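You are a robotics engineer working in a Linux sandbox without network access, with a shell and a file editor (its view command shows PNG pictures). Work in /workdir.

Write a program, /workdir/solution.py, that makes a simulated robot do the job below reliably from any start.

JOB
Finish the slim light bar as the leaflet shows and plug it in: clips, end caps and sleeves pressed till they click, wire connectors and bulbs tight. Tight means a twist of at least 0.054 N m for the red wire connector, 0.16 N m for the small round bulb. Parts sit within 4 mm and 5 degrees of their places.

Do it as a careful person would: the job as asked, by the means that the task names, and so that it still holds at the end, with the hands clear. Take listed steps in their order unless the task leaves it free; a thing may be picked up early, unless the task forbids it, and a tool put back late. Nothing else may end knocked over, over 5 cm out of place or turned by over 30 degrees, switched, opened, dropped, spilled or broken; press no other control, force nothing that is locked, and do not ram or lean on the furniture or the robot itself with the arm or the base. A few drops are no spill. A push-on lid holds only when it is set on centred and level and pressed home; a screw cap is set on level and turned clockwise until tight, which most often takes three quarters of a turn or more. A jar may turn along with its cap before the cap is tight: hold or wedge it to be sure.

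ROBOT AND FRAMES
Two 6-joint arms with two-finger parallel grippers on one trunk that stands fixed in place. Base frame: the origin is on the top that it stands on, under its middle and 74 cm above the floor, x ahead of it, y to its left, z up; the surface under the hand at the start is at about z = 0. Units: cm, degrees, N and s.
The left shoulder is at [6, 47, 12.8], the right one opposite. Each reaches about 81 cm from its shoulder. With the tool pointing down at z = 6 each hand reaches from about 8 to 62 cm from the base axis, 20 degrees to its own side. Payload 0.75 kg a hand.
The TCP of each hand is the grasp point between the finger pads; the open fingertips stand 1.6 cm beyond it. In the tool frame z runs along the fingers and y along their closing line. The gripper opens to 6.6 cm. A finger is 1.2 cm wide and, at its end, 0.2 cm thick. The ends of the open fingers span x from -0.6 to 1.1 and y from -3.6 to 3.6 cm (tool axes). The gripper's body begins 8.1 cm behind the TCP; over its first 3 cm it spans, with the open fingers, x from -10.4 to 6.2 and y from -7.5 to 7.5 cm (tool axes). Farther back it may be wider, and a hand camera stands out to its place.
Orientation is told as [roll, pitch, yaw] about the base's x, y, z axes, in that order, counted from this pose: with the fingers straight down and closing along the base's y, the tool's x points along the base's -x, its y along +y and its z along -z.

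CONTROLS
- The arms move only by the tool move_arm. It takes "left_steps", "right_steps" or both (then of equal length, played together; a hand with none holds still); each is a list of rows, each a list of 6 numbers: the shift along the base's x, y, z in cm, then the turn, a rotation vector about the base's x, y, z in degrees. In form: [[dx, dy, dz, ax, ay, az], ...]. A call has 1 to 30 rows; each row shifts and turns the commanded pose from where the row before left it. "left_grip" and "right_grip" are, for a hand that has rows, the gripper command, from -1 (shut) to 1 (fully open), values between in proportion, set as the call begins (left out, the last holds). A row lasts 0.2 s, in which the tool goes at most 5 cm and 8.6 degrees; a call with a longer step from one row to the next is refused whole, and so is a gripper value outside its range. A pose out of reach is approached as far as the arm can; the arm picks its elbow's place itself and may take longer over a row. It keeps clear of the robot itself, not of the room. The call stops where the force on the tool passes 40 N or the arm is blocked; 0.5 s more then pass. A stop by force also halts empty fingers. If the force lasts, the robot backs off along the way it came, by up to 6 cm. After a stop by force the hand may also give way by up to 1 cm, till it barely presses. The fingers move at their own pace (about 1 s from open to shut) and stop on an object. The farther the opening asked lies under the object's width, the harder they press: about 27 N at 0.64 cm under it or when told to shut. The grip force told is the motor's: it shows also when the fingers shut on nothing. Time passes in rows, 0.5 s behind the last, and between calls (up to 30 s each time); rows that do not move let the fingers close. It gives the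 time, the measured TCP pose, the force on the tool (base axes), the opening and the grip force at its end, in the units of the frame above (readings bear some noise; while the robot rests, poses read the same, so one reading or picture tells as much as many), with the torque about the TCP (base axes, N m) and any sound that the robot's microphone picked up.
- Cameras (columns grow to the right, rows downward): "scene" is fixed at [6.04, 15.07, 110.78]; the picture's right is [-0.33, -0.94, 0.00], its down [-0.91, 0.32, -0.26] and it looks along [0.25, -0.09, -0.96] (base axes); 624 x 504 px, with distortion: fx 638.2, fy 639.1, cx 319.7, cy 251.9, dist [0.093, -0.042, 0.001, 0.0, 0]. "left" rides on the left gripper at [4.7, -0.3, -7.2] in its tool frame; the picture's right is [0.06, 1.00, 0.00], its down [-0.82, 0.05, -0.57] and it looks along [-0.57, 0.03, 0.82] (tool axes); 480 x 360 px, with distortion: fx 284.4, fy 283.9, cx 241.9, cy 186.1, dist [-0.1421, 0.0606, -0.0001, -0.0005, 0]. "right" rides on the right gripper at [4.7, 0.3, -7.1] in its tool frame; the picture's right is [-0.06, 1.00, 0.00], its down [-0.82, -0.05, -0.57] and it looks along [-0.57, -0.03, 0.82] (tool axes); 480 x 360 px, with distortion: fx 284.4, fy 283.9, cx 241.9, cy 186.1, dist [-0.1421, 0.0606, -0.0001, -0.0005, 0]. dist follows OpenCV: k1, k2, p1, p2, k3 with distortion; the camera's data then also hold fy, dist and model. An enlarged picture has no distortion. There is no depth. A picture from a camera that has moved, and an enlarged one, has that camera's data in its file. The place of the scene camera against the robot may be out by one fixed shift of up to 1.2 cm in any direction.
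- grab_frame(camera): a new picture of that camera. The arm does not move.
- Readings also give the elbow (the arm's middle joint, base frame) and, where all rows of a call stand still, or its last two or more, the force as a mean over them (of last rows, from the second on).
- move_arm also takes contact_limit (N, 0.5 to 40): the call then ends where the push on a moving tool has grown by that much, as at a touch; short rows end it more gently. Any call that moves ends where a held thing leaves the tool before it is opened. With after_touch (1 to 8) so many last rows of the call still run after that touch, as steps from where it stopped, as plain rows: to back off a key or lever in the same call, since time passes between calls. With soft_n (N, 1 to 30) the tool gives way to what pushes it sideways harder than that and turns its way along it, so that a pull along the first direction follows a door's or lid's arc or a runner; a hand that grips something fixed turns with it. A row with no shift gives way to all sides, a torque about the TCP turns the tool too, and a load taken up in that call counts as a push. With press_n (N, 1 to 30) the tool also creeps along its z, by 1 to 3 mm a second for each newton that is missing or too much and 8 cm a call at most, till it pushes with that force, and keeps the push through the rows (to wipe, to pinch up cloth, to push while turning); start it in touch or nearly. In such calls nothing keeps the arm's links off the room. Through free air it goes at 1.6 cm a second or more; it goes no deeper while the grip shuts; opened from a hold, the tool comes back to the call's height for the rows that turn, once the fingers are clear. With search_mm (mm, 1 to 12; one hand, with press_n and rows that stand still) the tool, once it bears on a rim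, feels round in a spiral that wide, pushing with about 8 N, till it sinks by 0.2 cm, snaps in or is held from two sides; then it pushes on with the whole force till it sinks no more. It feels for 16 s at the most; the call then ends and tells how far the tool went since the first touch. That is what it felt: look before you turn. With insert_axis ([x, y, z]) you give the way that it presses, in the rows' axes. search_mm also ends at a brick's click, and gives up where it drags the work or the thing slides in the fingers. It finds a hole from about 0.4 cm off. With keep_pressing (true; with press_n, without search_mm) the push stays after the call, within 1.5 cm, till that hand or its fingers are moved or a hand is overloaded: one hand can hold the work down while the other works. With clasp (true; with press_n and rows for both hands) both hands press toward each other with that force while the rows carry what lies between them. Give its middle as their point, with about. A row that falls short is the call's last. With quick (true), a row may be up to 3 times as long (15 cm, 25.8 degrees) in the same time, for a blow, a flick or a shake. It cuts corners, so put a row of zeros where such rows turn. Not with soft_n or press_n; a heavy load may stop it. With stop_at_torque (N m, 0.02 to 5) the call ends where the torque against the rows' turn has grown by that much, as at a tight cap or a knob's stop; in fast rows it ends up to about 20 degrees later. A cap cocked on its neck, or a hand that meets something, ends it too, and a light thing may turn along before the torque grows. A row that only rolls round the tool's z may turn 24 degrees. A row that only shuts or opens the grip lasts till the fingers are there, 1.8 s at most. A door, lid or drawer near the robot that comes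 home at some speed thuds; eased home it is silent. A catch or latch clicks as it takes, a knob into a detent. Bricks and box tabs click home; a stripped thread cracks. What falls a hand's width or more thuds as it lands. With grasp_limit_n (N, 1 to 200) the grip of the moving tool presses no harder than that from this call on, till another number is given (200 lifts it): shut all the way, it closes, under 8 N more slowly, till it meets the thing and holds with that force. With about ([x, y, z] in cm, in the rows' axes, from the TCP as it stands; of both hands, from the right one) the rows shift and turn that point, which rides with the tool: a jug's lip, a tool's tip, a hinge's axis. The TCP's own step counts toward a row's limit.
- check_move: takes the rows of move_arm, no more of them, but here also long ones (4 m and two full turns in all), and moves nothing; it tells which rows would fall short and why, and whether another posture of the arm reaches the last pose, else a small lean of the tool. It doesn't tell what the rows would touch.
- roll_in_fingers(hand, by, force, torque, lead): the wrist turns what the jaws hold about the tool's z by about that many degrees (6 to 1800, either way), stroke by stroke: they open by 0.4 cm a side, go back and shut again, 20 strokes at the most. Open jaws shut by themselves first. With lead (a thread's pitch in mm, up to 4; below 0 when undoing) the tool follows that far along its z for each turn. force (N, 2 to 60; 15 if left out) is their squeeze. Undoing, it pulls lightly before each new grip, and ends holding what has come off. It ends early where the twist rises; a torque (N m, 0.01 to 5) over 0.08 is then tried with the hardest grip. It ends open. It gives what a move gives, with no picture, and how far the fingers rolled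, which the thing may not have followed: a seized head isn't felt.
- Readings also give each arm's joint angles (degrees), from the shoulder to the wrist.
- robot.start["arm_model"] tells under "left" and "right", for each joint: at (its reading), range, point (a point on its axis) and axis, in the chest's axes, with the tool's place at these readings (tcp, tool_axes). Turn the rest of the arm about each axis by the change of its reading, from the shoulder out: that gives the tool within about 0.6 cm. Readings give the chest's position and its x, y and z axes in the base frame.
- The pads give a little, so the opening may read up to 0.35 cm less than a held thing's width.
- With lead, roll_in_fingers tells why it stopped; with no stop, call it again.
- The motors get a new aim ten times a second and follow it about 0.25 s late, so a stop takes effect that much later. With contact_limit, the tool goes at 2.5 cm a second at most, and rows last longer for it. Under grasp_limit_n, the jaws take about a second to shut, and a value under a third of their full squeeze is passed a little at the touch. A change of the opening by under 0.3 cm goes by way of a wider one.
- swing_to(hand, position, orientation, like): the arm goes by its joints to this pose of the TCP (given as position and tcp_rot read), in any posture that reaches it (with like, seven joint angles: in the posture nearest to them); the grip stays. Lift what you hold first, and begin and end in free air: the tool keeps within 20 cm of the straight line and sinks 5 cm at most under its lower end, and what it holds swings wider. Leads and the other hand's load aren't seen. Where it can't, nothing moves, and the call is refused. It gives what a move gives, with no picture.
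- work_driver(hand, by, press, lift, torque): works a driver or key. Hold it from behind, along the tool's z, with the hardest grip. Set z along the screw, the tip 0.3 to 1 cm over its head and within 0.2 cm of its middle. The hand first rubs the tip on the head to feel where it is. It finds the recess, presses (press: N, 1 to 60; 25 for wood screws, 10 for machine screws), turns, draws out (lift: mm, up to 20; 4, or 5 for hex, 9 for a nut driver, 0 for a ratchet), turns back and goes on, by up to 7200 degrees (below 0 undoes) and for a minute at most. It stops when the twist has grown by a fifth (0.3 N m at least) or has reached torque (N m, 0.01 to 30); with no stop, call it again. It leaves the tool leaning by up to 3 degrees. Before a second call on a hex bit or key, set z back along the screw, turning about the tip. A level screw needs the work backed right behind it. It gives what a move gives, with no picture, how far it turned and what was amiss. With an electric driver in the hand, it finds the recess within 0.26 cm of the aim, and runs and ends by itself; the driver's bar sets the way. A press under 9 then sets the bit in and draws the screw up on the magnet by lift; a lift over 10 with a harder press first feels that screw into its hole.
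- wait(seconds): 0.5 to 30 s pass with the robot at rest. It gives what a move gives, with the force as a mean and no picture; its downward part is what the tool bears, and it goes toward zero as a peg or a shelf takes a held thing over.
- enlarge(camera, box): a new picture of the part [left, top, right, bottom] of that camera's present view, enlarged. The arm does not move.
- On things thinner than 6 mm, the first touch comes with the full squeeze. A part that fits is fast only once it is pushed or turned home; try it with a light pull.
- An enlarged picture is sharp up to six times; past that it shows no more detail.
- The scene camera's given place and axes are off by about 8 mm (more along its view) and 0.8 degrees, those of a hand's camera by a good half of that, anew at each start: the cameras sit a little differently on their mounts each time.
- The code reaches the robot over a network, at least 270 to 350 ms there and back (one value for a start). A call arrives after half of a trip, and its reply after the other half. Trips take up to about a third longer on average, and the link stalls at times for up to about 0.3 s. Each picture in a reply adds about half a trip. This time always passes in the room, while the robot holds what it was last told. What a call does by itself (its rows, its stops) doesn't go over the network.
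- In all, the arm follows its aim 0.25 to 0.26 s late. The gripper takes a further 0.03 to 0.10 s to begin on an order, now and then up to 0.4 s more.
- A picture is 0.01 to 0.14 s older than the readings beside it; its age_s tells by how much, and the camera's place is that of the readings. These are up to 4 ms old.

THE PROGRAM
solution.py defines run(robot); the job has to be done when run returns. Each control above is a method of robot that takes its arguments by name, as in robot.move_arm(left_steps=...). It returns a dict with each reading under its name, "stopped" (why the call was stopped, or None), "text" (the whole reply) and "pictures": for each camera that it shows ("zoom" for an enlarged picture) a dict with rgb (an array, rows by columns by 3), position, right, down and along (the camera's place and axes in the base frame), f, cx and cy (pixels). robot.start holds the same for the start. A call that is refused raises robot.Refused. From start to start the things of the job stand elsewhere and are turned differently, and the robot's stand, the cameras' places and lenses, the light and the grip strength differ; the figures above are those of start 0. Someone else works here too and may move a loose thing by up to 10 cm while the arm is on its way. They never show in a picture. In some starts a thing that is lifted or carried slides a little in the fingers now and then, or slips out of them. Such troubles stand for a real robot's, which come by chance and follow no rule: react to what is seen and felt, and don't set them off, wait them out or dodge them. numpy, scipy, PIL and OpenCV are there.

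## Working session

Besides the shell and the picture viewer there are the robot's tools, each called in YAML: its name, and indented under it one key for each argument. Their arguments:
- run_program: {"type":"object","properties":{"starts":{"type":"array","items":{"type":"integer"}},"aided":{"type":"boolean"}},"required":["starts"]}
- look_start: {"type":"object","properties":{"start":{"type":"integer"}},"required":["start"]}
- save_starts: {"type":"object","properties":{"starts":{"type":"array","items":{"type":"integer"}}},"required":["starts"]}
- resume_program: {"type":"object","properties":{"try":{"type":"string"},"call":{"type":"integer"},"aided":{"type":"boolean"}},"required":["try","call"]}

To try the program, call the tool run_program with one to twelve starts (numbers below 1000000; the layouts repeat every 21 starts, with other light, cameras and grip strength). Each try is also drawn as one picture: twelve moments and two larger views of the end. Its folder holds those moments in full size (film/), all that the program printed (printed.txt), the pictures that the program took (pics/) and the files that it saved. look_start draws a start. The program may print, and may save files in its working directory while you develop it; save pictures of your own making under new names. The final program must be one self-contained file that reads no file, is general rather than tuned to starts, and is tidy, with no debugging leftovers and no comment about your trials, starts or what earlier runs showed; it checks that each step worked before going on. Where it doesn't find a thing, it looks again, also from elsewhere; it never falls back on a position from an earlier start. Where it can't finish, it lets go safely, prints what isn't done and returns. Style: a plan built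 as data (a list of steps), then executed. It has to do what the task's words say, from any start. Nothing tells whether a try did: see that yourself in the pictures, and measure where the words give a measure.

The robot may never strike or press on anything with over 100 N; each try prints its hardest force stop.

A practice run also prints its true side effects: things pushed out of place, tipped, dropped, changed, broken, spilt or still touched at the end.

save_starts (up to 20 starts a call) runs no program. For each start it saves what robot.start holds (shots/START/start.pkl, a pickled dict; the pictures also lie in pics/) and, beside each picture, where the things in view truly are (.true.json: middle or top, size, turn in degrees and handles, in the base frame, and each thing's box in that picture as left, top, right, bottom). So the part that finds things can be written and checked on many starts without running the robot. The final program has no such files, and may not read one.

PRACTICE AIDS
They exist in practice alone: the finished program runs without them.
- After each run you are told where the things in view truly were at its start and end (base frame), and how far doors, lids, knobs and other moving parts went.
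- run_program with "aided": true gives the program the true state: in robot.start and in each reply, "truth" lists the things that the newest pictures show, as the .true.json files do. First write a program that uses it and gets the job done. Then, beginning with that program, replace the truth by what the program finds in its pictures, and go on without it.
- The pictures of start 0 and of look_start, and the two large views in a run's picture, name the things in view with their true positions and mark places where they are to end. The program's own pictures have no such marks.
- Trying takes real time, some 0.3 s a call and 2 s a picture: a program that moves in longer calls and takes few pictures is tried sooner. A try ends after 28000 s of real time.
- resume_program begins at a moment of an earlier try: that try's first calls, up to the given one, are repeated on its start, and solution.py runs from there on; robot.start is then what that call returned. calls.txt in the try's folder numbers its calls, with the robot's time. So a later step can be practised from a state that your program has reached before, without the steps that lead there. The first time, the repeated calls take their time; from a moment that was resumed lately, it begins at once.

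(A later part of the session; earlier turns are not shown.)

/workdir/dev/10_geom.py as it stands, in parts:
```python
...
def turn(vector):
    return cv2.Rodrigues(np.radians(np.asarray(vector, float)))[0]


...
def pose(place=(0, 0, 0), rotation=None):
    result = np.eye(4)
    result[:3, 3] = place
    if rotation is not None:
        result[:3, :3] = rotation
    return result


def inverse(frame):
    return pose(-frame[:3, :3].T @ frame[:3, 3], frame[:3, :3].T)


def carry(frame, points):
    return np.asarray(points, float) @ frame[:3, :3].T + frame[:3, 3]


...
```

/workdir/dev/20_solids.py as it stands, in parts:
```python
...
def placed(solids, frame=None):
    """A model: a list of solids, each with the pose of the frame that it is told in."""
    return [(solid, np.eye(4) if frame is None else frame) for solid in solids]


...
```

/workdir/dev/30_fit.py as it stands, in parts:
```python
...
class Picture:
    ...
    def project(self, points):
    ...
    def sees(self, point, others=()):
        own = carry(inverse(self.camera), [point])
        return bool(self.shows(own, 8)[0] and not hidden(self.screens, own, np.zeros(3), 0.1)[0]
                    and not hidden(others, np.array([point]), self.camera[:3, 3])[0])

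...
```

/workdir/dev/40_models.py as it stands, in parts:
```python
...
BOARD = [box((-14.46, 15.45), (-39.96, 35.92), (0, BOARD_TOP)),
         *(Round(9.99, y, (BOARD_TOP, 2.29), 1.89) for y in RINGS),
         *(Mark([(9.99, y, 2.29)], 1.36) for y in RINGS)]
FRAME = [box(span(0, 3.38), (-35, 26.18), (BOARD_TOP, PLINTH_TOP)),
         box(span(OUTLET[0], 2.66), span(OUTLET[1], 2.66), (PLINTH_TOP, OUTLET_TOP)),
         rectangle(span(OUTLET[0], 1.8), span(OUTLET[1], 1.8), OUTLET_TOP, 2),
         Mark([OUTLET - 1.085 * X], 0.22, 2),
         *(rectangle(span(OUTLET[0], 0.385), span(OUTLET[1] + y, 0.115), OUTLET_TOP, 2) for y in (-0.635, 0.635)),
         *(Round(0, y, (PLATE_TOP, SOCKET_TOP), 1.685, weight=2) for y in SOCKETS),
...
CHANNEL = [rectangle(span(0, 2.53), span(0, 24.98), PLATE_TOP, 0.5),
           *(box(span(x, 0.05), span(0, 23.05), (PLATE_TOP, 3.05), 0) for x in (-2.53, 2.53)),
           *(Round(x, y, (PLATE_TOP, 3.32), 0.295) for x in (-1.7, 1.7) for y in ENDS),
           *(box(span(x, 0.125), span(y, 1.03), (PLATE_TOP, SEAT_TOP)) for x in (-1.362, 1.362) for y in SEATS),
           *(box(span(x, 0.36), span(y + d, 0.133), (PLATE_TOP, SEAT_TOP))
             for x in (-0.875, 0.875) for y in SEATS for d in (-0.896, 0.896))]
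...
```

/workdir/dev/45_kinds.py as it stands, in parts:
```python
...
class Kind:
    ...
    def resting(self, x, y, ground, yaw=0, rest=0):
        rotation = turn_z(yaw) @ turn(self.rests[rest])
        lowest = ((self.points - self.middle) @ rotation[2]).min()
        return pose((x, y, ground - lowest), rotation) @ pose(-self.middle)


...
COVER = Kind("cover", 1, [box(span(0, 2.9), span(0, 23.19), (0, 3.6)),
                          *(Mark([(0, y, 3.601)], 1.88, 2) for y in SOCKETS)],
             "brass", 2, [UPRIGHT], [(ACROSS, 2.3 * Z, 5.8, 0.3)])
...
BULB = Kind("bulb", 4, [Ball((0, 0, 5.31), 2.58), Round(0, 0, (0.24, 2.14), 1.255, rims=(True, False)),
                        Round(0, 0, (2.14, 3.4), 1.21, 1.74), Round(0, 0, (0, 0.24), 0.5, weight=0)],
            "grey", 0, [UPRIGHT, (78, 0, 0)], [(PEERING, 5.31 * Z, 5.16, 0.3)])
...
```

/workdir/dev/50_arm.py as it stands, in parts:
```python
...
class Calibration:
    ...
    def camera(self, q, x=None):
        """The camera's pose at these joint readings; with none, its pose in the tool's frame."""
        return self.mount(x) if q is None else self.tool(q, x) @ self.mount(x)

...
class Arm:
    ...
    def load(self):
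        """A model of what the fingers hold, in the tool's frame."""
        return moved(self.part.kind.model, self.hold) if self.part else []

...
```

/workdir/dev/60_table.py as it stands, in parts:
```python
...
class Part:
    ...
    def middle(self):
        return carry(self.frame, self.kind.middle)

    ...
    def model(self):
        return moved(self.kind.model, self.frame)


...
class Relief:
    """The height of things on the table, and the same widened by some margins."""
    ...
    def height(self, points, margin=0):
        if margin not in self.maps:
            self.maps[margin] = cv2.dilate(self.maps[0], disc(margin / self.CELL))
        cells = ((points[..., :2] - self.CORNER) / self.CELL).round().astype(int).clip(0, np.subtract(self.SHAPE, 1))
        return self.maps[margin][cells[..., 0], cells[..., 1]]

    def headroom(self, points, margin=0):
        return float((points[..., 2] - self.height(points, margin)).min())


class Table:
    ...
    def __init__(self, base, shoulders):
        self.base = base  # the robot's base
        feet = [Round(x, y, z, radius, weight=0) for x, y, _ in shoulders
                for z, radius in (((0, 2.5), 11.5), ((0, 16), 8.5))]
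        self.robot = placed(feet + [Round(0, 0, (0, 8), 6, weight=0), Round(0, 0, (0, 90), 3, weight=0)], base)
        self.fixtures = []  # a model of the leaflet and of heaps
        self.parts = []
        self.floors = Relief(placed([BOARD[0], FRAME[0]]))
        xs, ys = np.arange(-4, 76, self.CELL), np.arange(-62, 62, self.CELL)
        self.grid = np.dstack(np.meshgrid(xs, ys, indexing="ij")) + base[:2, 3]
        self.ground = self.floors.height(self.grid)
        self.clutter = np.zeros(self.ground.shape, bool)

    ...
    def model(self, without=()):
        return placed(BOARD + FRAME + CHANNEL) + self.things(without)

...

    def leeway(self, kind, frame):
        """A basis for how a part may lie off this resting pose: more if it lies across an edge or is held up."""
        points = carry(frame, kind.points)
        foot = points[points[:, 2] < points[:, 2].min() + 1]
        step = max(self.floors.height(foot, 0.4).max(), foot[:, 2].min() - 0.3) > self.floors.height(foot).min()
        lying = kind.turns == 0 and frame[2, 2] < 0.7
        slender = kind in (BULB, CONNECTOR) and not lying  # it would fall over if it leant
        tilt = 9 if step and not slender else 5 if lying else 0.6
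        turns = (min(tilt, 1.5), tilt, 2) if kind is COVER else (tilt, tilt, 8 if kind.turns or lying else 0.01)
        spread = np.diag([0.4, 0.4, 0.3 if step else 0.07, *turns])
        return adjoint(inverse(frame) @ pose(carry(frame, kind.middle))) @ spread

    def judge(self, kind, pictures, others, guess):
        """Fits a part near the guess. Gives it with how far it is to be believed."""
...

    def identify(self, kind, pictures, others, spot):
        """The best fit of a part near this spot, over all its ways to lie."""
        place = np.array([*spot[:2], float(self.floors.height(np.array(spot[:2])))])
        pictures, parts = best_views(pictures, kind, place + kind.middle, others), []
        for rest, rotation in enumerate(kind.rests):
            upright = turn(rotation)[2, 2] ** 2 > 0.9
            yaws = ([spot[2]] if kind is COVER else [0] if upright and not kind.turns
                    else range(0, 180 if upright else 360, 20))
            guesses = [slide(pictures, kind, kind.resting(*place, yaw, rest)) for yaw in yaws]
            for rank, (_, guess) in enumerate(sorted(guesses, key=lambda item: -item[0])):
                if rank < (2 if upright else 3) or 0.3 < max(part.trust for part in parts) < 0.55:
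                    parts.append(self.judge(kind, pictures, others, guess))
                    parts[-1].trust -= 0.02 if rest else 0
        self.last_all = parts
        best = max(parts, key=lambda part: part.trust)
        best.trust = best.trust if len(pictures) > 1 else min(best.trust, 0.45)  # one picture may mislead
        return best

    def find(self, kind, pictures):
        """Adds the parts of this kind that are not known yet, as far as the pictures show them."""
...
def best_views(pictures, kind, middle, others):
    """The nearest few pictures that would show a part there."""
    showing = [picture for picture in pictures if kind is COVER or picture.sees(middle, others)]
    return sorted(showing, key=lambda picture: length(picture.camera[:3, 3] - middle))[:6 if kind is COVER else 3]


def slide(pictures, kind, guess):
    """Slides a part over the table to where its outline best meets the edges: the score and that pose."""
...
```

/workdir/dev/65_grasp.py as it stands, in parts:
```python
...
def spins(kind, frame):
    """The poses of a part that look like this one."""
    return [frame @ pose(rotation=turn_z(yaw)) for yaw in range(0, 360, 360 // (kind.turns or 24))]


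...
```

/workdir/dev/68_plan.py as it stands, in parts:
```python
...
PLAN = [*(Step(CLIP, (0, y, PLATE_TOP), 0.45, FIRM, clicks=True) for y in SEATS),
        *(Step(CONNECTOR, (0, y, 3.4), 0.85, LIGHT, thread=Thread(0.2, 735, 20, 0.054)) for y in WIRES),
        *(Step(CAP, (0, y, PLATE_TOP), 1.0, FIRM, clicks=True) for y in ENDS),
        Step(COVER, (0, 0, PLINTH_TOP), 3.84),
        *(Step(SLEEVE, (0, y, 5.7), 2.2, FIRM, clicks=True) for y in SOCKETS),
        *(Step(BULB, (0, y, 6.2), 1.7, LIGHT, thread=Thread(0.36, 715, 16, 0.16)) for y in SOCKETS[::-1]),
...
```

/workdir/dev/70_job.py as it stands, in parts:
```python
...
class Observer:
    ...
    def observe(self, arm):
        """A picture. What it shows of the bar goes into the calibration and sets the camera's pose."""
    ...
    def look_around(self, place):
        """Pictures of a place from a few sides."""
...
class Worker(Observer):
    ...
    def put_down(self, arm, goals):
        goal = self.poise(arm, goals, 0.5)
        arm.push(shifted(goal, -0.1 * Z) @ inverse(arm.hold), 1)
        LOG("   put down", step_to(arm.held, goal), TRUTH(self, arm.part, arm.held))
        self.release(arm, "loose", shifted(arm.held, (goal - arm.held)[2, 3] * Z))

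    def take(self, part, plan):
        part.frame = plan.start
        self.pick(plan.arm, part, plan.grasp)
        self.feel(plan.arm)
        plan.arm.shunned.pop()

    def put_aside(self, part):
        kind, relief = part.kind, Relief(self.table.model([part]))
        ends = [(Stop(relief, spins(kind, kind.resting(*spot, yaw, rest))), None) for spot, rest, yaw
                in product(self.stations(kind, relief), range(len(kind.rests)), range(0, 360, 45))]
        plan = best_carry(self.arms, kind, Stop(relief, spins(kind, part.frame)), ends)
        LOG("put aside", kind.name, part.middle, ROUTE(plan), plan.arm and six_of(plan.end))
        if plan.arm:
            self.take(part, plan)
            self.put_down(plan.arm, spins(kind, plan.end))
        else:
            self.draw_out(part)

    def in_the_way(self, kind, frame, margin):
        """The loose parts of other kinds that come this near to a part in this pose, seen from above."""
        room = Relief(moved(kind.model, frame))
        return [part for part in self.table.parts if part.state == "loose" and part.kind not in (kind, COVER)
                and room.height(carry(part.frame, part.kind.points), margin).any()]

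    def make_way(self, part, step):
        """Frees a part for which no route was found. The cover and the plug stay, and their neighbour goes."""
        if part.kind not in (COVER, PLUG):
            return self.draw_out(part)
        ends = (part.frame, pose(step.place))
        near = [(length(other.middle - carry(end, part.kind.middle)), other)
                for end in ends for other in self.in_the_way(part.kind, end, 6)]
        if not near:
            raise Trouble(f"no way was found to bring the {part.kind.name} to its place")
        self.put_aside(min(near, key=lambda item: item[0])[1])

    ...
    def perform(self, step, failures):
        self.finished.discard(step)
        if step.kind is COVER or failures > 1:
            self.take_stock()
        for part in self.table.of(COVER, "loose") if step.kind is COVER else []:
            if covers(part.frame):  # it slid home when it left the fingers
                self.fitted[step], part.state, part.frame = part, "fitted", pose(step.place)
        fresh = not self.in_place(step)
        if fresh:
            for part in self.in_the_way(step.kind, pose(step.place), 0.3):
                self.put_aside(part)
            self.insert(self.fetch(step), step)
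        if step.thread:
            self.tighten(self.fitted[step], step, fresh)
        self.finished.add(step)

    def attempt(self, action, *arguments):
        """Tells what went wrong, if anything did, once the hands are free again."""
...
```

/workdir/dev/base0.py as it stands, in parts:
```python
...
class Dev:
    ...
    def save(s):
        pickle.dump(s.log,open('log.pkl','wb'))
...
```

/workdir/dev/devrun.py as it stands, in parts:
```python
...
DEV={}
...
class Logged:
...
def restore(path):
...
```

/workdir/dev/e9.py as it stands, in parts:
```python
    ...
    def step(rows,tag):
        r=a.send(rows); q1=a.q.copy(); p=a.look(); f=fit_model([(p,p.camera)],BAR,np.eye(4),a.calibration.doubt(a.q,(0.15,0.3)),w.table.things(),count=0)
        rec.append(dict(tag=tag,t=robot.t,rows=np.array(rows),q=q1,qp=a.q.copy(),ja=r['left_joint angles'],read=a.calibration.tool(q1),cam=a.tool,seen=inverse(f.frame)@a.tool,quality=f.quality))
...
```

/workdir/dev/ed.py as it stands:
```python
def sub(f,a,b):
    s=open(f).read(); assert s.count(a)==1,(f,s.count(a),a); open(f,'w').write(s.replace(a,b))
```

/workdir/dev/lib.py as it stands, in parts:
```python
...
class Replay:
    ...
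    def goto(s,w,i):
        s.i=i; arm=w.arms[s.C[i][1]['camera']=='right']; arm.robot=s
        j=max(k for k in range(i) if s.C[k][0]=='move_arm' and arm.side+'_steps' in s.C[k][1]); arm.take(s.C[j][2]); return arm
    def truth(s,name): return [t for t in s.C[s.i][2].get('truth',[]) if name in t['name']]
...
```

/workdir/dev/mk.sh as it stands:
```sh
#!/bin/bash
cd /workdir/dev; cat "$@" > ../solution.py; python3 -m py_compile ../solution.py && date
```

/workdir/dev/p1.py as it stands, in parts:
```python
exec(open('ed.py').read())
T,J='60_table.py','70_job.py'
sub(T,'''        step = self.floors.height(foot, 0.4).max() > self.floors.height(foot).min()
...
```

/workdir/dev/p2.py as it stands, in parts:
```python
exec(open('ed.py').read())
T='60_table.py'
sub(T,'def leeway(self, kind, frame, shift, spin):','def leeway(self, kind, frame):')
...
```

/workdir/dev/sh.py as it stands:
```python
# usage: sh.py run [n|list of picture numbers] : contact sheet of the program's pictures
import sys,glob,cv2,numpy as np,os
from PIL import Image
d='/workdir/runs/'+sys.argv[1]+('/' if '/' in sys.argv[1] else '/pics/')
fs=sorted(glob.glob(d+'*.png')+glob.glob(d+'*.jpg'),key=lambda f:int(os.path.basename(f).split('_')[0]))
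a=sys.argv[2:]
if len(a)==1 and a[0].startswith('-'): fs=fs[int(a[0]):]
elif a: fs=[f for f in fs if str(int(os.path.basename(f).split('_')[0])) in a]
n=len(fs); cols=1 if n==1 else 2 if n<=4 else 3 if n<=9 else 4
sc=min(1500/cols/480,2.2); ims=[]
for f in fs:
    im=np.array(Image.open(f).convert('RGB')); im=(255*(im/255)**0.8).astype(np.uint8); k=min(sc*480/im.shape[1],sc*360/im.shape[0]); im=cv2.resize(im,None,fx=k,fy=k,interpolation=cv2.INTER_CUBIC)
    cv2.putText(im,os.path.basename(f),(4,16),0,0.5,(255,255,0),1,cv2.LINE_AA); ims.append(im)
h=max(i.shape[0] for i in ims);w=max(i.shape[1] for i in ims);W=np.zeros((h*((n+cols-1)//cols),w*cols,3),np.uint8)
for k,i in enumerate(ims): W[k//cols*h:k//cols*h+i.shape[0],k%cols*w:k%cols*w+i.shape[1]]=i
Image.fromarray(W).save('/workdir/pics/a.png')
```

```bash
cd /workdir/dev; grep -v -E "  bar |follow|feel|sight" ../runs/064_start20/log.txt | cut -c1-200 | head -70
```

```text
29 177s survey 
      cover [-19.22  -2.6    2.4 ] 0.87 true-est [0.02 0.   0.  ] yaw -109.0/-18.9 tilt 3.0/3.3
      bulb [10.01 27.14  5.48] 0.78 true-est [-0.01 -0.04  0.05] yaw -90.0/0.0 tilt 0.0/0.0
      bulb [28.7  36.39  4.55] 0.64 true-est [-0.01  0.01  0.07] yaw 83.0/-0.0 tilt 0.0/0.0
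      bulb [29.03 25.42  4.56] 0.64 true-est [-0.03 -0.02  0.06] yaw -52.0/-0.0 tilt 0.0/0.0
      bulb [6.58 8.09 3.29] 0.56 true-est [-2.42 -0.18  0.65] yaw 73.0/-61.7 tilt 103.0/77.4
      sleeve [  9.97 -13.76   2.  ] 0.82 true-est [0.03 0.06 0.  ] yaw -90.0/0.0 tilt 0.0/0.1
      sleeve [  9.94 -30.4    2.01] 0.82 true-est [ 0.06  0.1  -0.01] yaw -90.0/-0.0 tilt 0.0/0.1
      sleeve [ 9.98 -5.36  1.98] 0.82 true-est [ 0.02 -0.04  0.02] yaw -90.0/-0.0 tilt 0.0/0.1
      sleeve [ 10.03 -22.12   2.01] 0.81 true-est [-0.03  0.12 -0.01] yaw -90.0/-0.0 tilt 0.0/0.0
      plug [-12.12 -31.83   1.76] 0.64 true-est [-0.09 -0.03 -0.06] yaw 180.0/-101.2 tilt 90.0/90.0
      end cap [ 17.44 -40.95   2.21] 0.63 true-est [-0.03  0.15  0.15] yaw 42.0/131.2 tilt 13.0/12.0
      end cap [11.29 36.71  2.12] 0.61 true-est [-0.09 -0.1   0.43] yaw -144.0/125.7 tilt 15.0/14.8
      clip [-16.11  35.64   1.04] 0.73 true-est [0.01 0.06 0.05] yaw -93.0/-2.7 tilt 0.0/0.0
      clip [13.18 13.84  1.97] 0.71 true-est [ 0.02 -0.04  0.03] yaw 60.0/154.1 tilt 0.0/0.0
      connector [5.91 3.1  1.99] 0.83 true-est [-0.01 -0.   -0.02] yaw -158.0/0.0 tilt 0.0/0.0
      connector [-20.49  24.7    1.07] 0.80 true-est [-0.01 -0.   -0.  ] yaw 118.0/0.0 tilt 0.0/0.0
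29 177s checkpoint 6 call 29
29 177s STEP 6 cover [0.   0.   2.09] try 0 real 79
57 273s stock cover [-19.22  -2.6    2.4 ] 6 0.89
57 273s stock bulb [10.01 27.14  5.48] 3 0.78
57 273s stock bulb [28.7  36.39  4.55] 2 0.64
57 273s stock bulb [29.03 25.42  4.56] 2 0.66
57 273s stock bulb [6.58 8.09 3.29] 1 0.47
57 273s stock sleeve [  9.97 -13.76   2.  ] 2 0.82
57 273s stock sleeve [  9.94 -30.4    2.01] 2 0.8
57 273s stock sleeve [ 9.98 -5.36  1.98] 2 0.85
57 273s stock sleeve [ 10.03 -22.12   2.01] 2 0.8
57 273s stock plug [-12.12 -31.83   1.76] 3 0.64
57 273s stock end cap [ 17.44 -40.95   2.21] 3 0.55
57 273s stock end cap [11.29 36.71  2.12] 3 0.67
57 273s stock clip [-16.11  35.64   1.04] 3 0.74
57 273s stock clip [13.18 13.84  1.97] 2 0.79
57 273s stock connector [5.91 3.1  1.99] 2 0.81
57 273s stock connector [-20.49  24.7    1.07] 3 0.79
57 273s route cover [-19.22  -2.6    2.4 ] L0(1)
66 309s    gripped 5.78 32.9 [ 0.01 -0.03  0.08 -0.26  0.02 -0.16]
68 311s poise 0.4 [  0.     0.     2.09   0.     0.   180.  ]
74 322s poised [-0.07 -0.04  3.95  0.08  0.21  0.05] [-51.88  29.7   73.4   -0.96  78.49  37.21]
76 326s set on [ 0.05  0.06  3.08  1.95 -0.3  -0.3 ] true-est [-0.04 -0.1  -0.07] yaw -90.0/179.7 tilt 2.0/2.0
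78 329s poise 0.2 [  0.     0.     2.09   0.     0.   180.  ]
84 339s poised [-0.02  0.1   4.24 -0.29  0.03  0.23] [-51.06  27.76  76.06  -2.5   75.66  38.08]
86 343s set on [ 0.05 -0.04  3.07  2.02 -0.2  -0.12] true-est [ 0.05 -0.1  -0.05] yaw -90.0/179.9 tilt 2.0/2.0
88 346s poise 0.2 [  0.     0.     2.09   0.     0.   180.  ]
94 356s poised [-0.08 -0.02  4.15 -0.23  0.1  -0.06] [-50.6   26.63  78.17  -3.95  72.86  39.24]
96 360s set on [ 0.06 -0.01  2.91  3.34 -0.52 -0.13] true-est [ 0.06  0.02 -0.1 ] yaw -90.0/179.9 tilt 3.0/3.4
98 364s poise 0.2 [  0.     0.     2.09   0.     0.   180.  ]
104 374s poised [ 0.   -0.04  4.28  0.01  0.09  0.01] [-49.42  25.01  80.8   -6.68  69.73  41.18]
106 378s set on [ 0.08  0.02  2.97  2.94 -0.89 -0.25] true-est [ 0.05 -0.03 -0.05] yaw -90.0/179.7 tilt 3.0/3.1
108 382s TROUBLE the cover did not go home
109 383s poise 0.5 [-19.08  -2.54   0.69  -5.07  -1.25 161.03]
116 398s    put down [-0.04 -0.06 -0.03  0.12 -0.19 -0.01] true-est [ 0.04  0.01 -0.05] yaw -109.0/161.0 tilt 3.0/3.9
120 404s STEP 6 cover [0.   0.   2.09] try 1 real 252
147 472s stock cover [-19.24  -2.61   2.48] 6 0.86
147 472s stock bulb [10.01 27.14  5.48] 3 0.79
147 472s stock bulb [28.7  36.39  4.55] 2 0.63
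147 472s stock bulb [29.03 25.42  4.56] 1 0.61
147 472s stock bulb [6.58 8.09 3.29] 2 0.56
147 472s stock sleeve [  9.97 -13.76   2.  ] 2 0.82
147 472s stock sleeve [  9.94 -30.4    2.01] 2 0.83
147 472s stock sleeve [ 9.98 -5.36  1.98] 2 0.83
147 472s stock sleeve [ 10.03 -22.12   2.01] 2 0.84
147 472s stock plug [-12.12 -31.83   1.76] 3 0.63
147 472s stock end cap [ 17.44 -40.95   2.21] 2 0.55
147 472s stock end cap [11.29 36.71  2.12] 2 0.72
147 472s stock clip [-16.11  35.64   1.04] 3 0.75
147 472s stock clip [13.18 13.84  1.97] 2 0.72
147 472s stock connector [5.91 3.1  1.99] 2 0.78
147 472s stock connector [-20.49  24.7    1.07] 3 0.8
147 472s route cover [-19.24  -2.61   2.48] L0(1)
```

```bash
cd /workdir/dev; cat > p3.py <<'E'
exec(open('ed.py').read())
T,J='60_table.py','70_job.py'
sub(T,'''        self.floors = Relief(placed([BOARD[0], FRAME[0]]))
''','''        self.floors = Relief(placed([BOARD[0], FRAME[0]]))
        self.ledge = Relief(placed([FRAME[0], *CHANNEL]))
''')
sub(T,'''    def leeway(self, kind, frame):''','''    def propped(self, kind, frame):
        """A resting pose, with the screw of a lying bulb raised as far as the bar under it needs."""
        if kind is BULB and frame[2, 2] < 0.7:
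            globe, screw = kind.solids[:2]
            while frame[2, 2] > -0.4 and self.ledge.headroom(carry(frame, screw.skin)) < -0.15:
                frame = frame @ pose(globe.centre, turn(3 * X)) @ pose(-globe.centre)
        return frame

    def leeway(self, kind, frame):''')
sub(T,'''            guesses = [slide(pictures, kind, kind.resting(*place, yaw, rest)) for yaw in yaws]
''','''            guesses = [slide(pictures, kind, self.propped(kind, kind.resting(*place, yaw, rest))) for yaw in yaws]
''')
sub(J,'''pose(step.place), 0.3):''','''pose(step.place), 0.3 + min(failures, 2)):''')
E
python3 p3.py; cat > t63.py <<'E'
exec(open('lib.py').read())
def SHOW(*a): pass
def LOG(*a): pass
run='064_start20'
R=Replay(run)
for a,b in ((30,57),(121,147)):
    w=restore(f'../runs/{run}/cp_6.pkl'); w.table.ledge=Relief(placed([FRAME[0], *CHANNEL]))
    w.table.parts=[p for p in w.table.parts if not(p.kind is BULB and p.middle[0]<8)]
    P=[]
    for i in sorted(R.F):
        if a<=i<=b:
            arm=R.goto(w,i); P.append(w.observe(arm))
    t0=time.time(); w.table.find(BULB,P); print(len(P),time.time()-t0,[t for t in R.truth('bulb') if t['centre'][0]<43])
    for p in w.table.last: print('    %.2f'%p.trust,p.middle,p.frame[:3,2])
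    p=w.table.last[0]; w.table.identify(BULB,P,w.table.model([p])[1:],(*p.middle[:2],0))
    for p in w.table.last_all: print('        %.2f'%p.trust,p.middle,p.frame[:3,2])
    print([p.middle for p in w.in_the_way(COVER,pose(PLAN[6].place),0.3)])
E
python3 t63.py
```

```text
12 1.7088348865509033 [{'name': 'small round bulb', 'centre': [40.5, 16.7, 3.8], 'size': [5.2, 5.2, 7.9], 'yaw': 73.0, 'tilt': 103, 'foot_top_z': [-0.4, 8.0]}]
    0.61 [6.17 6.95 3.29] [-0.31  0.93  0.2 ]
        0.41 [5.11 8.39 5.49] [ 0. -0.  1.]
        0.80 [5.7  6.94 3.28] [0.32 0.93 0.19]
        0.69 [6.02 6.91 3.28] [-0.11  0.97  0.19]
        0.45 [5.2  7.51 3.44] [ 0.98  0.18 -0.  ]
[]
12 1.6923067569732666 [{'name': 'small round bulb', 'centre': [40.5, 16.7, 3.8], 'size': [5.2, 5.2, 7.9], 'yaw': 70.0, 'tilt': 102, 'foot_top_z': [-0.3, 7.9]}]
    0.55 [6.01 6.82 3.28] [-0.07  0.98  0.18]
        0.36 [5.77 8.28 5.49] [-0.  0.  1.]
        0.55 [6.01 6.83 3.28] [-0.08  0.98  0.19]
        0.48 [6.54 8.02 3.27] [-0.76 -0.62  0.19]
        0.52 [6.54 7.22 3.21] [-0.82  0.48  0.32]
[]
```

```bash
cd /workdir/dev; cat >> t63.py <<'E'
    V=best_views(P,BULB,np.array([6,7.8,3.5]),w.table.model([p])[1:]); p=w.table.last[0]
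    V=[q for q in P if q.sees(np.array([6,7.8,3.5]))]
    ims=[]
    for q in V:
        c=q.project(carry(inverse(q.camera),[[5,7.8,3.5]]))[0]; im=cv2.getRectSubPix(q.rgb.astype(np.uint8),(120,120),tuple(map(float,c))); ims.append(cv2.resize(im,None,fx=3,fy=3,interpolation=cv2.INTER_CUBIC))
    ALL=globals().get('ALL',[])+ims
    for yaw in range(0,360,20):
        g=w.table.propped(BULB,BULB.resting(5.4,7.9,0.92,yaw,1)); s,g2=slide(V,BULB,g)
        if g[0,2]>0.5: print(yaw,g[:3,2],carry(g,BULB.middle),'%.2f'%s,carry(g2,BULB.middle),'%.2f'%w.table.judge(BULB,V,w.table.model([x for x in w.table.parts if x.kind is BULB and x.middle[0]<8])[1:],g2).trust)
Image.fromarray(np.hstack(ALL[:4])).save('../pics/a.png'); print(len(ALL),BULB.middle)
E
python3 t63.py | grep -v "^    "
```

```text
12 2.1601197719573975 [{'name': 'small round bulb', 'centre': [40.5, 16.7, 3.8], 'size': [5.2, 5.2, 7.9], 'yaw': 73.0, 'tilt': 103, 'foot_top_z': [-0.4, 8.0]}]
[]
40 [ 0.63 -0.76 -0.16] [5.4  7.91 3.56] 0.55 [5.9  7.91 3.56] 0.40
60 [ 0.87 -0.5   0.  ] [5.39 7.91 3.44] 1.05 [5.39 7.91 3.44] 0.56
80 [ 0.98 -0.17  0.  ] [5.38 7.9  3.44] 1.00 [5.38 7.9  3.44] 0.50
100 [0.98 0.17 0.  ] [5.38 7.9  3.44] 1.15 [5.38 7.4  3.44] 0.61
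120 [0.87 0.5  0.  ] [5.39 7.89 3.44] 1.16 [5.39 7.39 3.44] 0.61
140 [ 0.63  0.76 -0.16] [5.4  7.89 3.56] 1.25 [5.4  6.89 3.56] 0.51
12 1.7684991359710693 [{'name': 'small round bulb', 'centre': [40.5, 16.7, 3.8], 'size': [5.2, 5.2, 7.9], 'yaw': 70.0, 'tilt': 102, 'foot_top_z': [-0.3, 7.9]}]
[]
40 [ 0.63 -0.76 -0.16] [5.4  7.91 3.56] 0.62 [5.9  7.91 3.56] 0.46
60 [ 0.87 -0.5   0.  ] [5.39 7.91 3.44] 0.87 [5.39 7.91 3.44] 0.65
80 [ 0.98 -0.17  0.  ] [5.38 7.9  3.44] 0.65 [5.88 7.4  3.44] 0.64
100 [0.98 0.17 0.  ] [5.38 7.9  3.44] 0.62 [5.38 7.4  3.44] 0.53
120 [0.87 0.5  0.  ] [5.39 7.89 3.44] 0.71 [5.89 7.39 3.44] 0.34
140 [ 0.63  0.76 -0.16] [5.4  7.89 3.56] 0.63 [5.4  6.89 3.56] 0.44
4 [-0.   -0.    4.57]
```

View /workdir/pics/a.png

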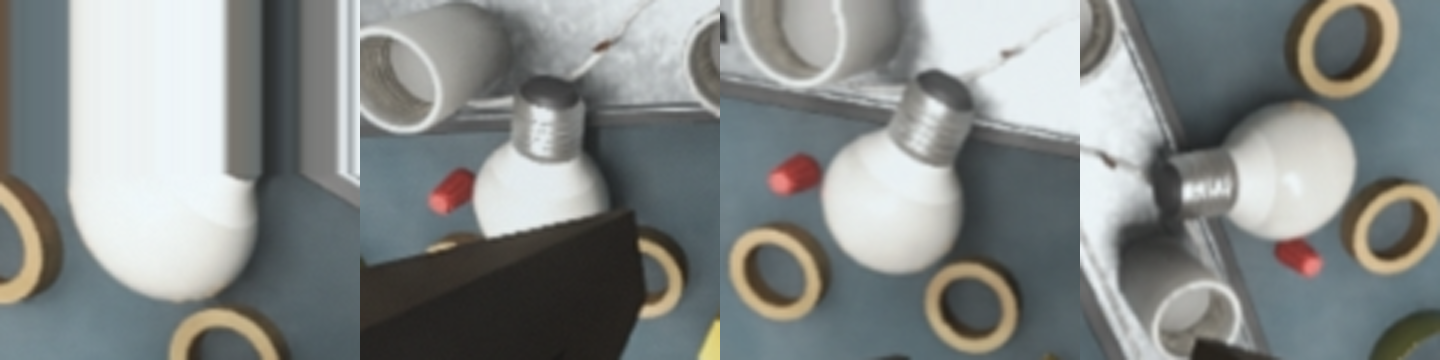

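```bash
cd /workdir/dev; sed -i 's/self.ledge.headroom(carry(frame, screw.skin)) < -0.15/self.ledge.headroom(carry(frame, screw.skin), 0.8) < -0.25/' 60_table.py; sed -i 's/^for a,b in ((30,57),(121,147)):/for a,b in ((30,57),(121,147),(210,260),(310,350)):/' t63.py; python3 t63.py; grep -n "checkpoint\|STEP" ../runs/064_start20/log.txt
```

```text
12 1.7741022109985352 [{'name': 'small round bulb', 'centre': [40.5, 16.7, 3.8], 'size': [5.2, 5.2, 7.9], 'yaw': 73.0, 'tilt': 103, 'foot_top_z': [-0.4, 8.0]}]
    0.57 [5.99 6.88 3.36] [-0.06  0.99  0.08]
        0.41 [5.03 8.44 5.47] [0. 0. 1.]
        0.45 [5.47 7.07 3.56] [ 0.63  0.76 -0.16]
        0.82 [5.21 7.51 3.59] [ 0.96  0.18 -0.2 ]
        0.72 [5.93 6.91 3.29] [0.   0.98 0.21]
[]
40 [ 0.63 -0.75 -0.21] [5.4 7.9 3.6] 0.57 [5.9 7.9 3.6] 0.42
60 [ 0.85 -0.49 -0.21] [5.4 7.9 3.6] 1.21 [5.4 7.9 3.6] 0.59
80 [ 0.96 -0.17 -0.21] [5.4 7.9 3.6] 1.01 [5.4 7.9 3.6] 0.58
100 [ 0.96  0.17 -0.21] [5.4 7.9 3.6] 1.23 [5.4 7.4 3.6] 0.58
120 [ 0.85  0.49 -0.21] [5.4 7.9 3.6] 1.23 [5.4 7.4 3.6] 0.53
140 [ 0.63  0.75 -0.21] [5.4 7.9 3.6] 1.16 [5.4 6.9 3.6] 0.49
12 1.6681723594665527 [{'name': 'small round bulb', 'centre': [40.5, 16.7, 3.8], 'size': [5.2, 5.2, 7.9], 'yaw': 70.0, 'tilt': 102, 'foot_top_z': [-0.3, 7.9]}]
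    0.55 [6.01 6.82 3.28] [-0.07  0.98  0.18]
        0.36 [5.77 8.28 5.49] [-0.  0.  1.]
        0.55 [6.01 6.83 3.28] [-0.08  0.98  0.19]
        0.48 [6.54 8.02 3.27] [-0.76 -0.62  0.19]
        0.52 [6.54 7.22 3.21] [-0.82  0.48  0.32]
[]
40 [ 0.63 -0.75 -0.21] [5.4 7.9 3.6] 0.66 [5.9 7.9 3.6] 0.47
60 [ 0.85 -0.49 -0.21] [5.4 7.9 3.6] 1.05 [5.4 7.9 3.6] 0.66
80 [ 0.96 -0.17 -0.21] [5.4 7.9 3.6] 0.67 [5.9 7.4 3.6] 0.64
100 [ 0.96  0.17 -0.21] [5.4 7.9 3.6] 0.64 [5.4 7.4 3.6] 0.55
120 [ 0.85  0.49 -0.21] [5.4 7.9 3.6] 0.69 [5.4 7.4 3.6] 0.52
140 [ 0.63  0.75 -0.21] [5.4 7.9 3.6] 0.60 [5.4 6.4 3.6] 0.29
18 7.176185607910156 [{'name': 'small round bulb', 'centre': [40.6, 16.7, 3.8], 'size': [5.2, 5.2, 7.9], 'yaw': 69.0, 'tilt': 102, 'foot_top_z': [-0.3, 7.9]}]
    0.45 [6.65 7.2  3.29] [-0.85  0.49  0.21]
    0.17 [-38.4  -39.72   4.56] [-0.  0.  1.]
    0.11 [-40.71 -43.72   4.56] [-0. -0.  1.]
    0.08 [-37.87 -15.51   4.57] [-0.  0.  1.]
    0.05 [-40.49  -2.66   4.57] [-0.  0.  1.]
        0.26 [6.04 8.32 5.48] [-0. -0.  1.]
        0.61 [6.81 7.41 3.28] [-0.96  0.18  0.2 ]
        0.57 [6.8  7.68 3.28] [-0.97 -0.17  0.2 ]
        0.45 [6.67 7.22 3.29] [-0.86  0.46  0.21]
[]
40 [ 0.63 -0.75 -0.21] [5.4 7.9 3.6] 0.32 [7.9 5.4 3.6] 0.15
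60 [ 0.85 -0.49 -0.21] [5.4 7.9 3.6] 0.48 [5.4 7.9 3.6] 0.57
80 [ 0.96 -0.17 -0.21] [5.4 7.9 3.6] 0.35 [5.9 7.4 3.6] 0.57
100 [ 0.96  0.17 -0.21] [5.4 7.9 3.6] 0.30 [6.4 7.4 3.6] 0.28
120 [ 0.85  0.49 -0.21] [5.4 7.9 3.6] 0.25 [5.9 7.4 3.6] 0.42
140 [ 0.63  0.75 -0.21] [5.4 7.9 3.6] 0.24 [5.9 5.4 3.6] 0.22
14 2.285991668701172 [{'name': 'small round bulb', 'centre': [40.6, 16.8, 3.8], 'size': [5.2, 5.2, 7.9], 'yaw': 67.0, 'tilt': 102, 'foot_top_z': [-0.3, 7.9]}]
    0.64 [5.38 7.92 3.6 ] [ 0.87 -0.46 -0.17]
        0.34 [4.55 8.52 5.63] [ 0. -0.  1.]
        0.64 [5.37 7.92 3.6 ] [ 0.87 -0.46 -0.18]
        0.56 [6.11 6.84 3.33] [-0.1   0.98  0.16]
        0.53 [6.62 8.05 3.29] [-0.75 -0.62  0.21]
[array([5.38, 7.92, 3.6 ])]
40 [ 0.63 -0.75 -0.21] [5.4 7.9 3.6] 0.82 [5.9 7.9 3.6] 0.63
60 [ 0.85 -0.49 -0.21] [5.4 7.9 3.6] 1.70 [5.4 7.9 3.6] 0.66
80 [ 0.96 -0.17 -0.21] [5.4 7.9 3.6] 0.88 [5.9 7.4 3.6] 0.64
100 [ 0.96  0.17 -0.21] [5.4 7.9 3.6] 0.99 [5.4 7.4 3.6] 0.53
120 [ 0.85  0.49 -0.21] [5.4 7.9 3.6] 0.91 [5.9 7.4 3.6] 0.47
140 [ 0.63  0.75 -0.21] [5.4 7.9 3.6] 0.85 [5.4 6.9 3.6] 0.44
8 [-0.   -0.    4.57]
44:29 177s checkpoint 6 call 29
45:29 177s STEP 6 cover [0.   0.   2.09] try 0 real 79
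187:120 404s STEP 6 cover [0.   0.   2.09] try 1 real 252
345:219 623s STEP 6 cover [0.   0.   2.09] try 2 real 442
487:311 830s STEP 6 cover [0.   0.   2.09] try 3 real 670
628:403 1040s STEP 6 cover [0.   0.   2.09] try 4 real 824
771:495 1248s STEP 6 cover [0.   0.   2.09] try 5 real 965
944:605 1496s STEP 6 cover [0.   0.   2.09] try 6 real 1246
1124:722 1753s STEP 6 cover [0.   0.   2.09] try 7 real 1562
```

```bash
cd /workdir/dev; cat > p4.py <<'E'
exec(open('ed.py').read())
J='70_job.py'
sub(J,'''        """The loose parts of other kinds that come this near to a part in this pose, seen from above."""''',
'''        """The loose parts of other kinds that, however they lie, may come this near to a part in this pose."""''')
sub(J,'''room.height(carry(part.frame, part.kind.points), margin).any()]''','''room.height(part.middle, part.kind.radius + margin)]''')
sub(J,'''    def put_aside(self, part):
        kind, relief = part.kind, Relief(self.table.model([part]))
''','''    def put_aside(self, part):
        """Takes a part to a clear spot, after a close look at how it lies."""
        kind, others, spot = part.kind, self.table.model([part]), part.middle * (1, 1, 0)
        pictures, relief = self.look_around(spot), Relief(others)
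        part.frame = self.table.identify(kind, pictures, others[1:], spot).frame
        LOG("identify", [(round(p.trust, 2), p.middle, p.frame[:3, 2]) for p in self.table.last_all])
''')
sub(J,'self.in_the_way(part.kind, end, 6)','self.in_the_way(part.kind, end, 4)')
E
python3 p4.py; python3 - <<'E'
import glob,json,numpy as np
R={'bulb':4.57,'sleeve':2.7,'cap':3.5,'clip':1.8,'connector':1.5}
for s in range(21):
    T={}
    for f in glob.glob(f'/workdir/shots/{s}/pics/*.true.json'):
        d=json.load(open(f)); d=d if isinstance(d,list) else d.get('things',d)
        for t in d:
            if 'centre' in t: T[t['name'],tuple(np.round(t['centre'],0))]=t
    p=[t for t in T.values() if 'plug' in t['name']]
    if not p: print(s,'none',len(T)); continue
    o=np.array(p[0]['centre'][:2]+[0])+(12.2,31.4,0)
    print(s,[(t['name'][-6:],(t['centre']-o).round(1).tolist(),t.get('tilt')) for t in T.values() for k,r in R.items() if k in t['name'] and abs(t['centre'][0]-o[0])<2.9+r+1.2 and -36<t['centre'][1]-o[1]<25+r+1])
E
cat > e25.py <<'E'
def run(robot):
    robot=Logged(robot); DEV['t0']=time.time()
    w=restore('/workdir/runs/064_start20/cp_6.pkl'); w.table.ledge=Relief(placed([FRAME[0], *CHANNEL]))
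    DEV['limit']=time.time()+240
    try:
        for part in w.in_the_way(COVER,pose(PLAN[6].place),0.3): w.attempt(w.put_aside,part)
    except (Trouble,TimeoutError) as e: print('not done',repr(e))
    LOG('END real %.0f'%(time.time()-DEV['t0']))
E
./mk.sh [0-9]*.py devrun.py e25.py; sed -n 55,62p ../runs/064_start20/calls.txt
```

```text
0 [('d clip', [-5.5, 27.5, 1.9], 0)]
1 []
2 [('d clip', [-5.5, 27.5, 1.9], 0)]
3 [('d clip', [-5.5, 27.5, 1.9], 0)]
4 []
5 []
6 [('d clip', [-5.5, 27.5, 1.9], 0)]
7 [('d clip', [-5.5, 27.5, 1.9], 0)]
8 []
9 [('d clip', [-5.5, 27.5, 1.9], 0)]
10 [('d clip', [-5.5, 27.5, 1.9], 0)]
11 []
12 [('d clip', [-5.5, 27.5, 1.9], 0)]
13 [('d bulb', [8.2, 4.8, 4.9], 0)]
14 [('d clip', [-5.5, 27.5, 1.9], 0)]
15 [('d clip', [-5.5, 27.5, 1.9], 0)]
16 [('d clip', [-5.5, 27.5, 1.9], 0)]
17 [('d clip', [-5.5, 27.5, 1.9], 0)]
18 []
19 [('d clip', [-5.5, 27.5, 1.9], 0)]
20 none 0
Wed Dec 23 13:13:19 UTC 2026
55 174.0 s move_arm
56 174.4 s grab_frame
57 177.0 s move_arm
58 177.3 s grab_frame
59 206.3 s move_arm
60 211.9 s move_arm
61 212.3 s grab_frame
62 215.4 s move_arm
```

resume_program:
  try: "064_start20"
  call: 58
  aided: true

```text
start 20: the program ran to its end; ended at 249 s after 29 calls; force stops 0; side effects: none; picture: runs/065_start20/film.png
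truly, at the start (base frame, cm): brass cover middle [16.6, 5.9, 2.4], turned -109.0 degrees; yellow cord clip middle [19.7, 44.2, 1.0], turned -93.0 degrees; red wire connector middle [15.3, 33.2, 1.2], turned 118.0 degrees; black end cap middle [47.0, 45.1, 2.5], turned -144.0 degrees; yellow cord clip middle [49.0, 22.3, 1.9], turned 60.0 degrees; red wire connector middle [41.7, 11.6, 2.1], turned -158.0 degrees; black end cap middle [53.2, -32.3, 2.3], turned 42.0 degrees; brass sleeve middle [45.8, 3.1, 2.0], turned -90.0 degrees; small round bulb middle [45.8, 35.6, 4.9], turned -90.0 degrees; brass sleeve middle [45.8, -5.2, 2.0], turned -90.0 degrees; small round bulb middle [64.5, 44.9, 4.0], turned 83.0 degrees; brass sleeve middle [45.8, -13.5, 2.0], turned -90.0 degrees; small round bulb middle [64.8, 33.9, 4.0], turned -52.0 degrees; brass sleeve middle [45.8, -21.8, 2.0], turned -90.0 degrees; small round bulb middle [47.5, 13.4, 4.9], turned 57.0 degrees; light bar plug middle [23.6, -22.9, 1.7], turned 180.0 degrees
truly, at the end (base frame, cm): brass cover middle [16.6, 5.9, 2.4], turned -109.0 degrees; yellow cord clip middle [19.7, 44.2, 1.0], turned -93.0 degrees; red wire connector middle [15.3, 33.2, 1.2], turned 118.0 degrees; black end cap middle [47.0, 45.1, 2.5], turned -144.0 degrees; yellow cord clip middle [49.0, 22.3, 1.9], turned 60.0 degrees; red wire connector middle [41.7, 11.6, 2.1], turned -158.0 degrees; black end cap middle [53.2, -32.3, 2.3], turned 42.0 degrees; brass sleeve middle [45.8, 3.1, 2.0], turned -90.0 degrees; small round bulb middle [45.8, 35.6, 4.9], turned -90.0 degrees; brass sleeve middle [45.8, -5.2, 2.0], turned -90.0 degrees; small round bulb middle [64.5, 44.9, 4.0], turned 83.0 degrees; brass sleeve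 middle [45.8, -13.5, 2.0], turned -90.0 degrees; small round bulb middle [64.8, 33.9, 4.0], turned -52.0 degrees; brass sleeve middle [45.8, -21.8, 2.0], turned -90.0 degrees; small round bulb middle [41.2, 17.4, 3.4], turned 29.0 degrees; light bar plug middle [23.6, -22.9, 1.7], turned 180.0 degrees
Mishap: the bulb lies badly in the fingers.
```

```bash
cd /workdir/dev; grep -v -E "  bar |follow" ../runs/065_start20/log.txt | cut -c1-330; python3 sh.py 065_start20/ov $(ls ../runs/065_start20/ov | grep -E "sight|feel" | sed 's/_.*//; s/^0*//' | tr '\n' ' ')
```

```text
36 195s identify [(np.float64(0.3), array([6.02, 8.15, 5.48]), array([0., 0., 1.])), (np.float64(0.57), array([6.01, 7.01, 3.26]), array([-0.14,  0.93,  0.33])), (np.float64(0.45), array([6.63, 7.63, 3.31]), array([-0.97,  0.07,  0.24])), (np.float64(0.54), array([5.73, 7.02, 3.24]), array([0.24, 0.9 , 0.36]))]
36 195s put aside bulb [6.01 7.01 3.26] L45d(11) [ -9.01 -20.89   2.34 -88.54  36.68 109.34]
39 211s    sight 0.49 [ 0.08  0.01  0.01 -0.12 -0.11  0.68] true-est [-1.43  1.76  0.74] yaw 73.0/135.8 tilt 103.0/70.9
41 214s    sight 0.51 [ -1.64  -0.06   0.17  -2.15   2.4  -18.  ] true-est [-1.02  1.78  0.71] yaw 73.0/125.3 tilt 103.0/73.0
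44 224s    gripped 5.0 33.5 [-0.05  0.03  0.01 -0.03  0.15  0.02]
46 226s    feel narrow 0.39 wide 0.53 [-1.25  0.18  0.06 -0.91 -7.22  1.86]
46 226s    feel 0.53/60/0.4 [-1.29  0.2   0.09 -1.06 -7.85  2.04] true-est [-0.35  2.39  0.46] yaw 26.0/113.1 tilt 87.0/66.2
46 226s poise inf [ -9.01 -20.89   2.34 -88.54  36.68 109.34]
46 226s TROUBLE the bulb lies badly in the fingers
47 228s poise 4.3 [  5.1    2.7    1.94 -43.31  68.74  81.99]
49 231s    feel 0.52/58/0.7 [ 0.03  0.06 -0.03 -0.48  0.22  0.46] true-est [-0.5   2.42  0.17] yaw 28.0/126.0 tilt 82.0/73.5
51 235s    feel 0.53/58/1.1 [-0.09 -0.09  0.08  0.71 -1.28 -0.54] true-est [-0.59  2.4   0.25] yaw 28.0/123.5 tilt 82.0/71.6
53 237s    feel narrow 0.44 wide 0.50 [-0.48 -0.26  0.31  1.95 -6.27 -2.03]
53 237s    feel 0.44/49/0.4 [ 0.06  0.02 -0.05 -0.12  0.78  0.06] true-est [-0.51  2.49  0.12] yaw 27.0/125.8 tilt 80.0/73.8
54 241s    put down [ 0.15 -0.08  0.02 -0.21 -0.09  0.41] true-est [-0.44  2.55  0.3 ] yaw 29.0/125.8 tilt 87.0/73.2
58 249s END real 67
```

View /workdir/pics/a.png

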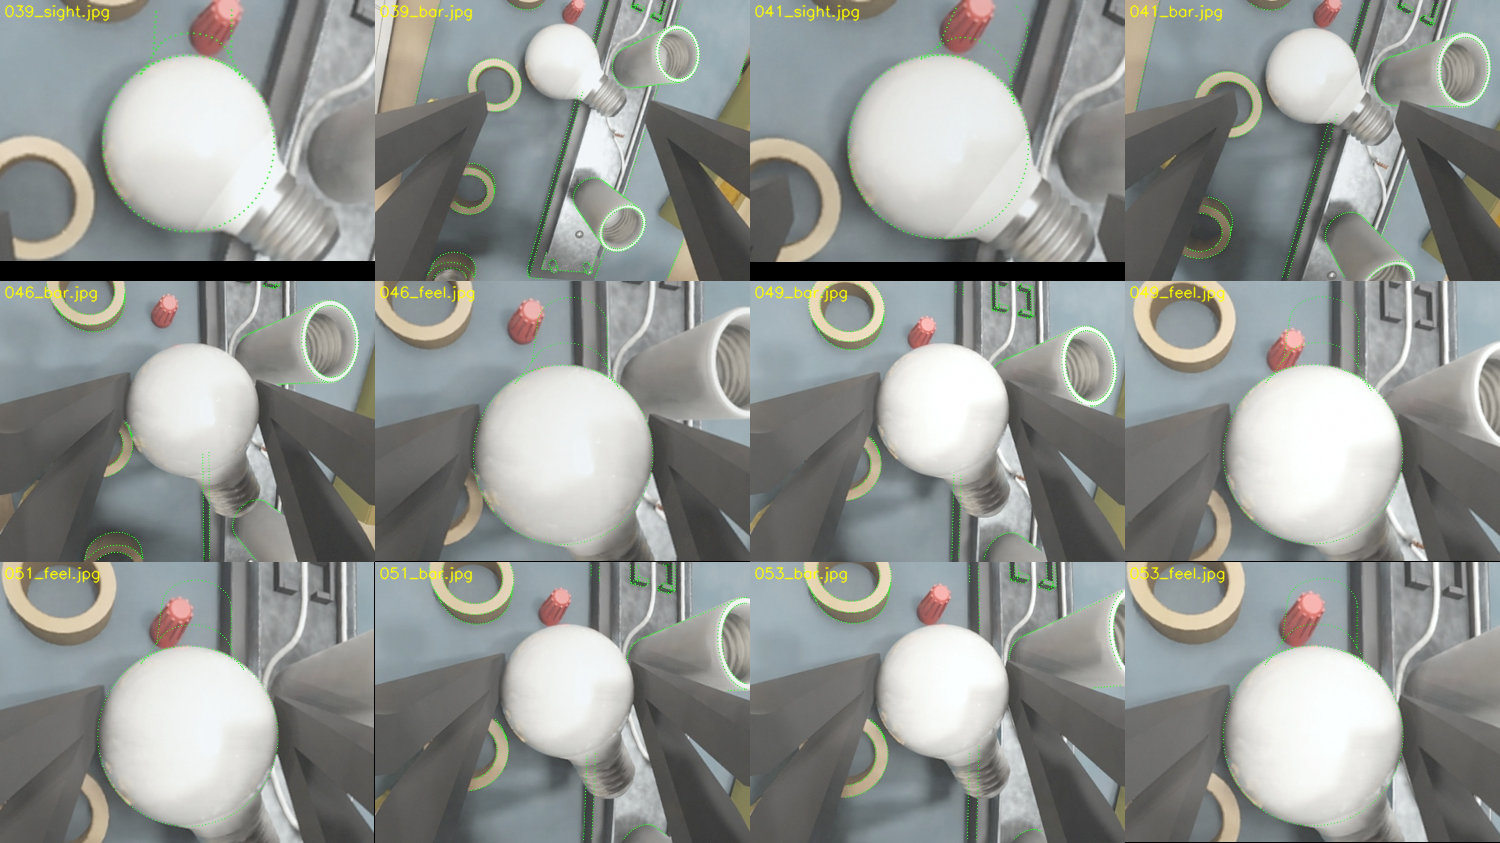

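```bash
cd /workdir/dev; cat > p5.py <<'E'
exec(open('ed.py').read())
T,J='60_table.py','70_job.py'
sub(T,'''    def identify(self, kind, pictures, others, spot):
        """The best fit of a part near this spot, over all its ways to lie."""''','''    def identify(self, kind, pictures, others, spot, enough=0.55):
        """The best fit of a part near this spot, trying its ways to lie till one is trusted enough."""''')
sub(T,'max(part.trust for part in parts) < 0.55:','max(part.trust for part in parts) < enough:')
sub(J,'others[1:], spot).frame','others[1:], spot, enough=1).frame')
E
python3 p5.py; cat > t64.py <<'E'
exec(open('lib.py').read())
def SHOW(*a): pass
def LOG(*a): pass
R=Replay('065_start20')
w=restore(f'../runs/064_start20/cp_6.pkl'); w.table.ledge=Relief(placed([FRAME[0], *CHANNEL]))
part=[p for p in w.table.parts if p.kind is BULB and p.middle[0]<8][0]
P=[w.observe(R.goto(w,i)) for i in sorted(R.F) if i<=7]
print(len(P),[p.camera[:3,3] for p in P])
t0=time.time(); w.table.identify(BULB,P,w.table.model([part])[1:],part.middle*(1,1,0),1); print(time.time()-t0)
for p in sorted(w.table.last_all,key=lambda p:-p.trust)[:8]: print('        %.2f'%p.trust,p.middle,p.frame[:3,2])
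E
python3 t64.py
```

```text
3 [array([-0.29, 11.69, 24.59]), array([-0.69, 19.62, 21.76]), array([10.16, 15.07, 24.76])]
7.894970178604126
        0.62 [5.26 7.94 3.6 ] [ 0.91 -0.36 -0.2 ]
        0.57 [6.01 7.01 3.26] [-0.14  0.93  0.33]
        0.57 [6.18 7.03 3.29] [-0.37  0.89  0.28]
        0.55 [5.31 7.93 3.62] [ 0.87 -0.39 -0.31]
        0.54 [6.34 7.12 3.28] [-0.57  0.76  0.29]
        0.52 [5.78 6.99 3.33] [0.18 0.95 0.25]
        0.50 [6.5  8.11 3.31] [-0.8  -0.54  0.28]
        0.49 [5.17 7.55 3.57] [ 0.98  0.2  -0.08]
```

```bash
cd /workdir/dev; cat > p6.py <<'E'
exec(open('ed.py').read())
T,J='60_table.py','70_job.py'
sub(J,'''            self.take(part, plan)
            self.put_down(plan.arm, spins(kind, plan.end))
''','''            self.take(part, plan)
            self.put_down(plan.arm, [frame for stop, _ in ends for frame in stop.frames])
''')
E
python3 p6.py; ./mk.sh [0-9]*.py devrun.py e25.py
```

```text
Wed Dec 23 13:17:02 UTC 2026
```

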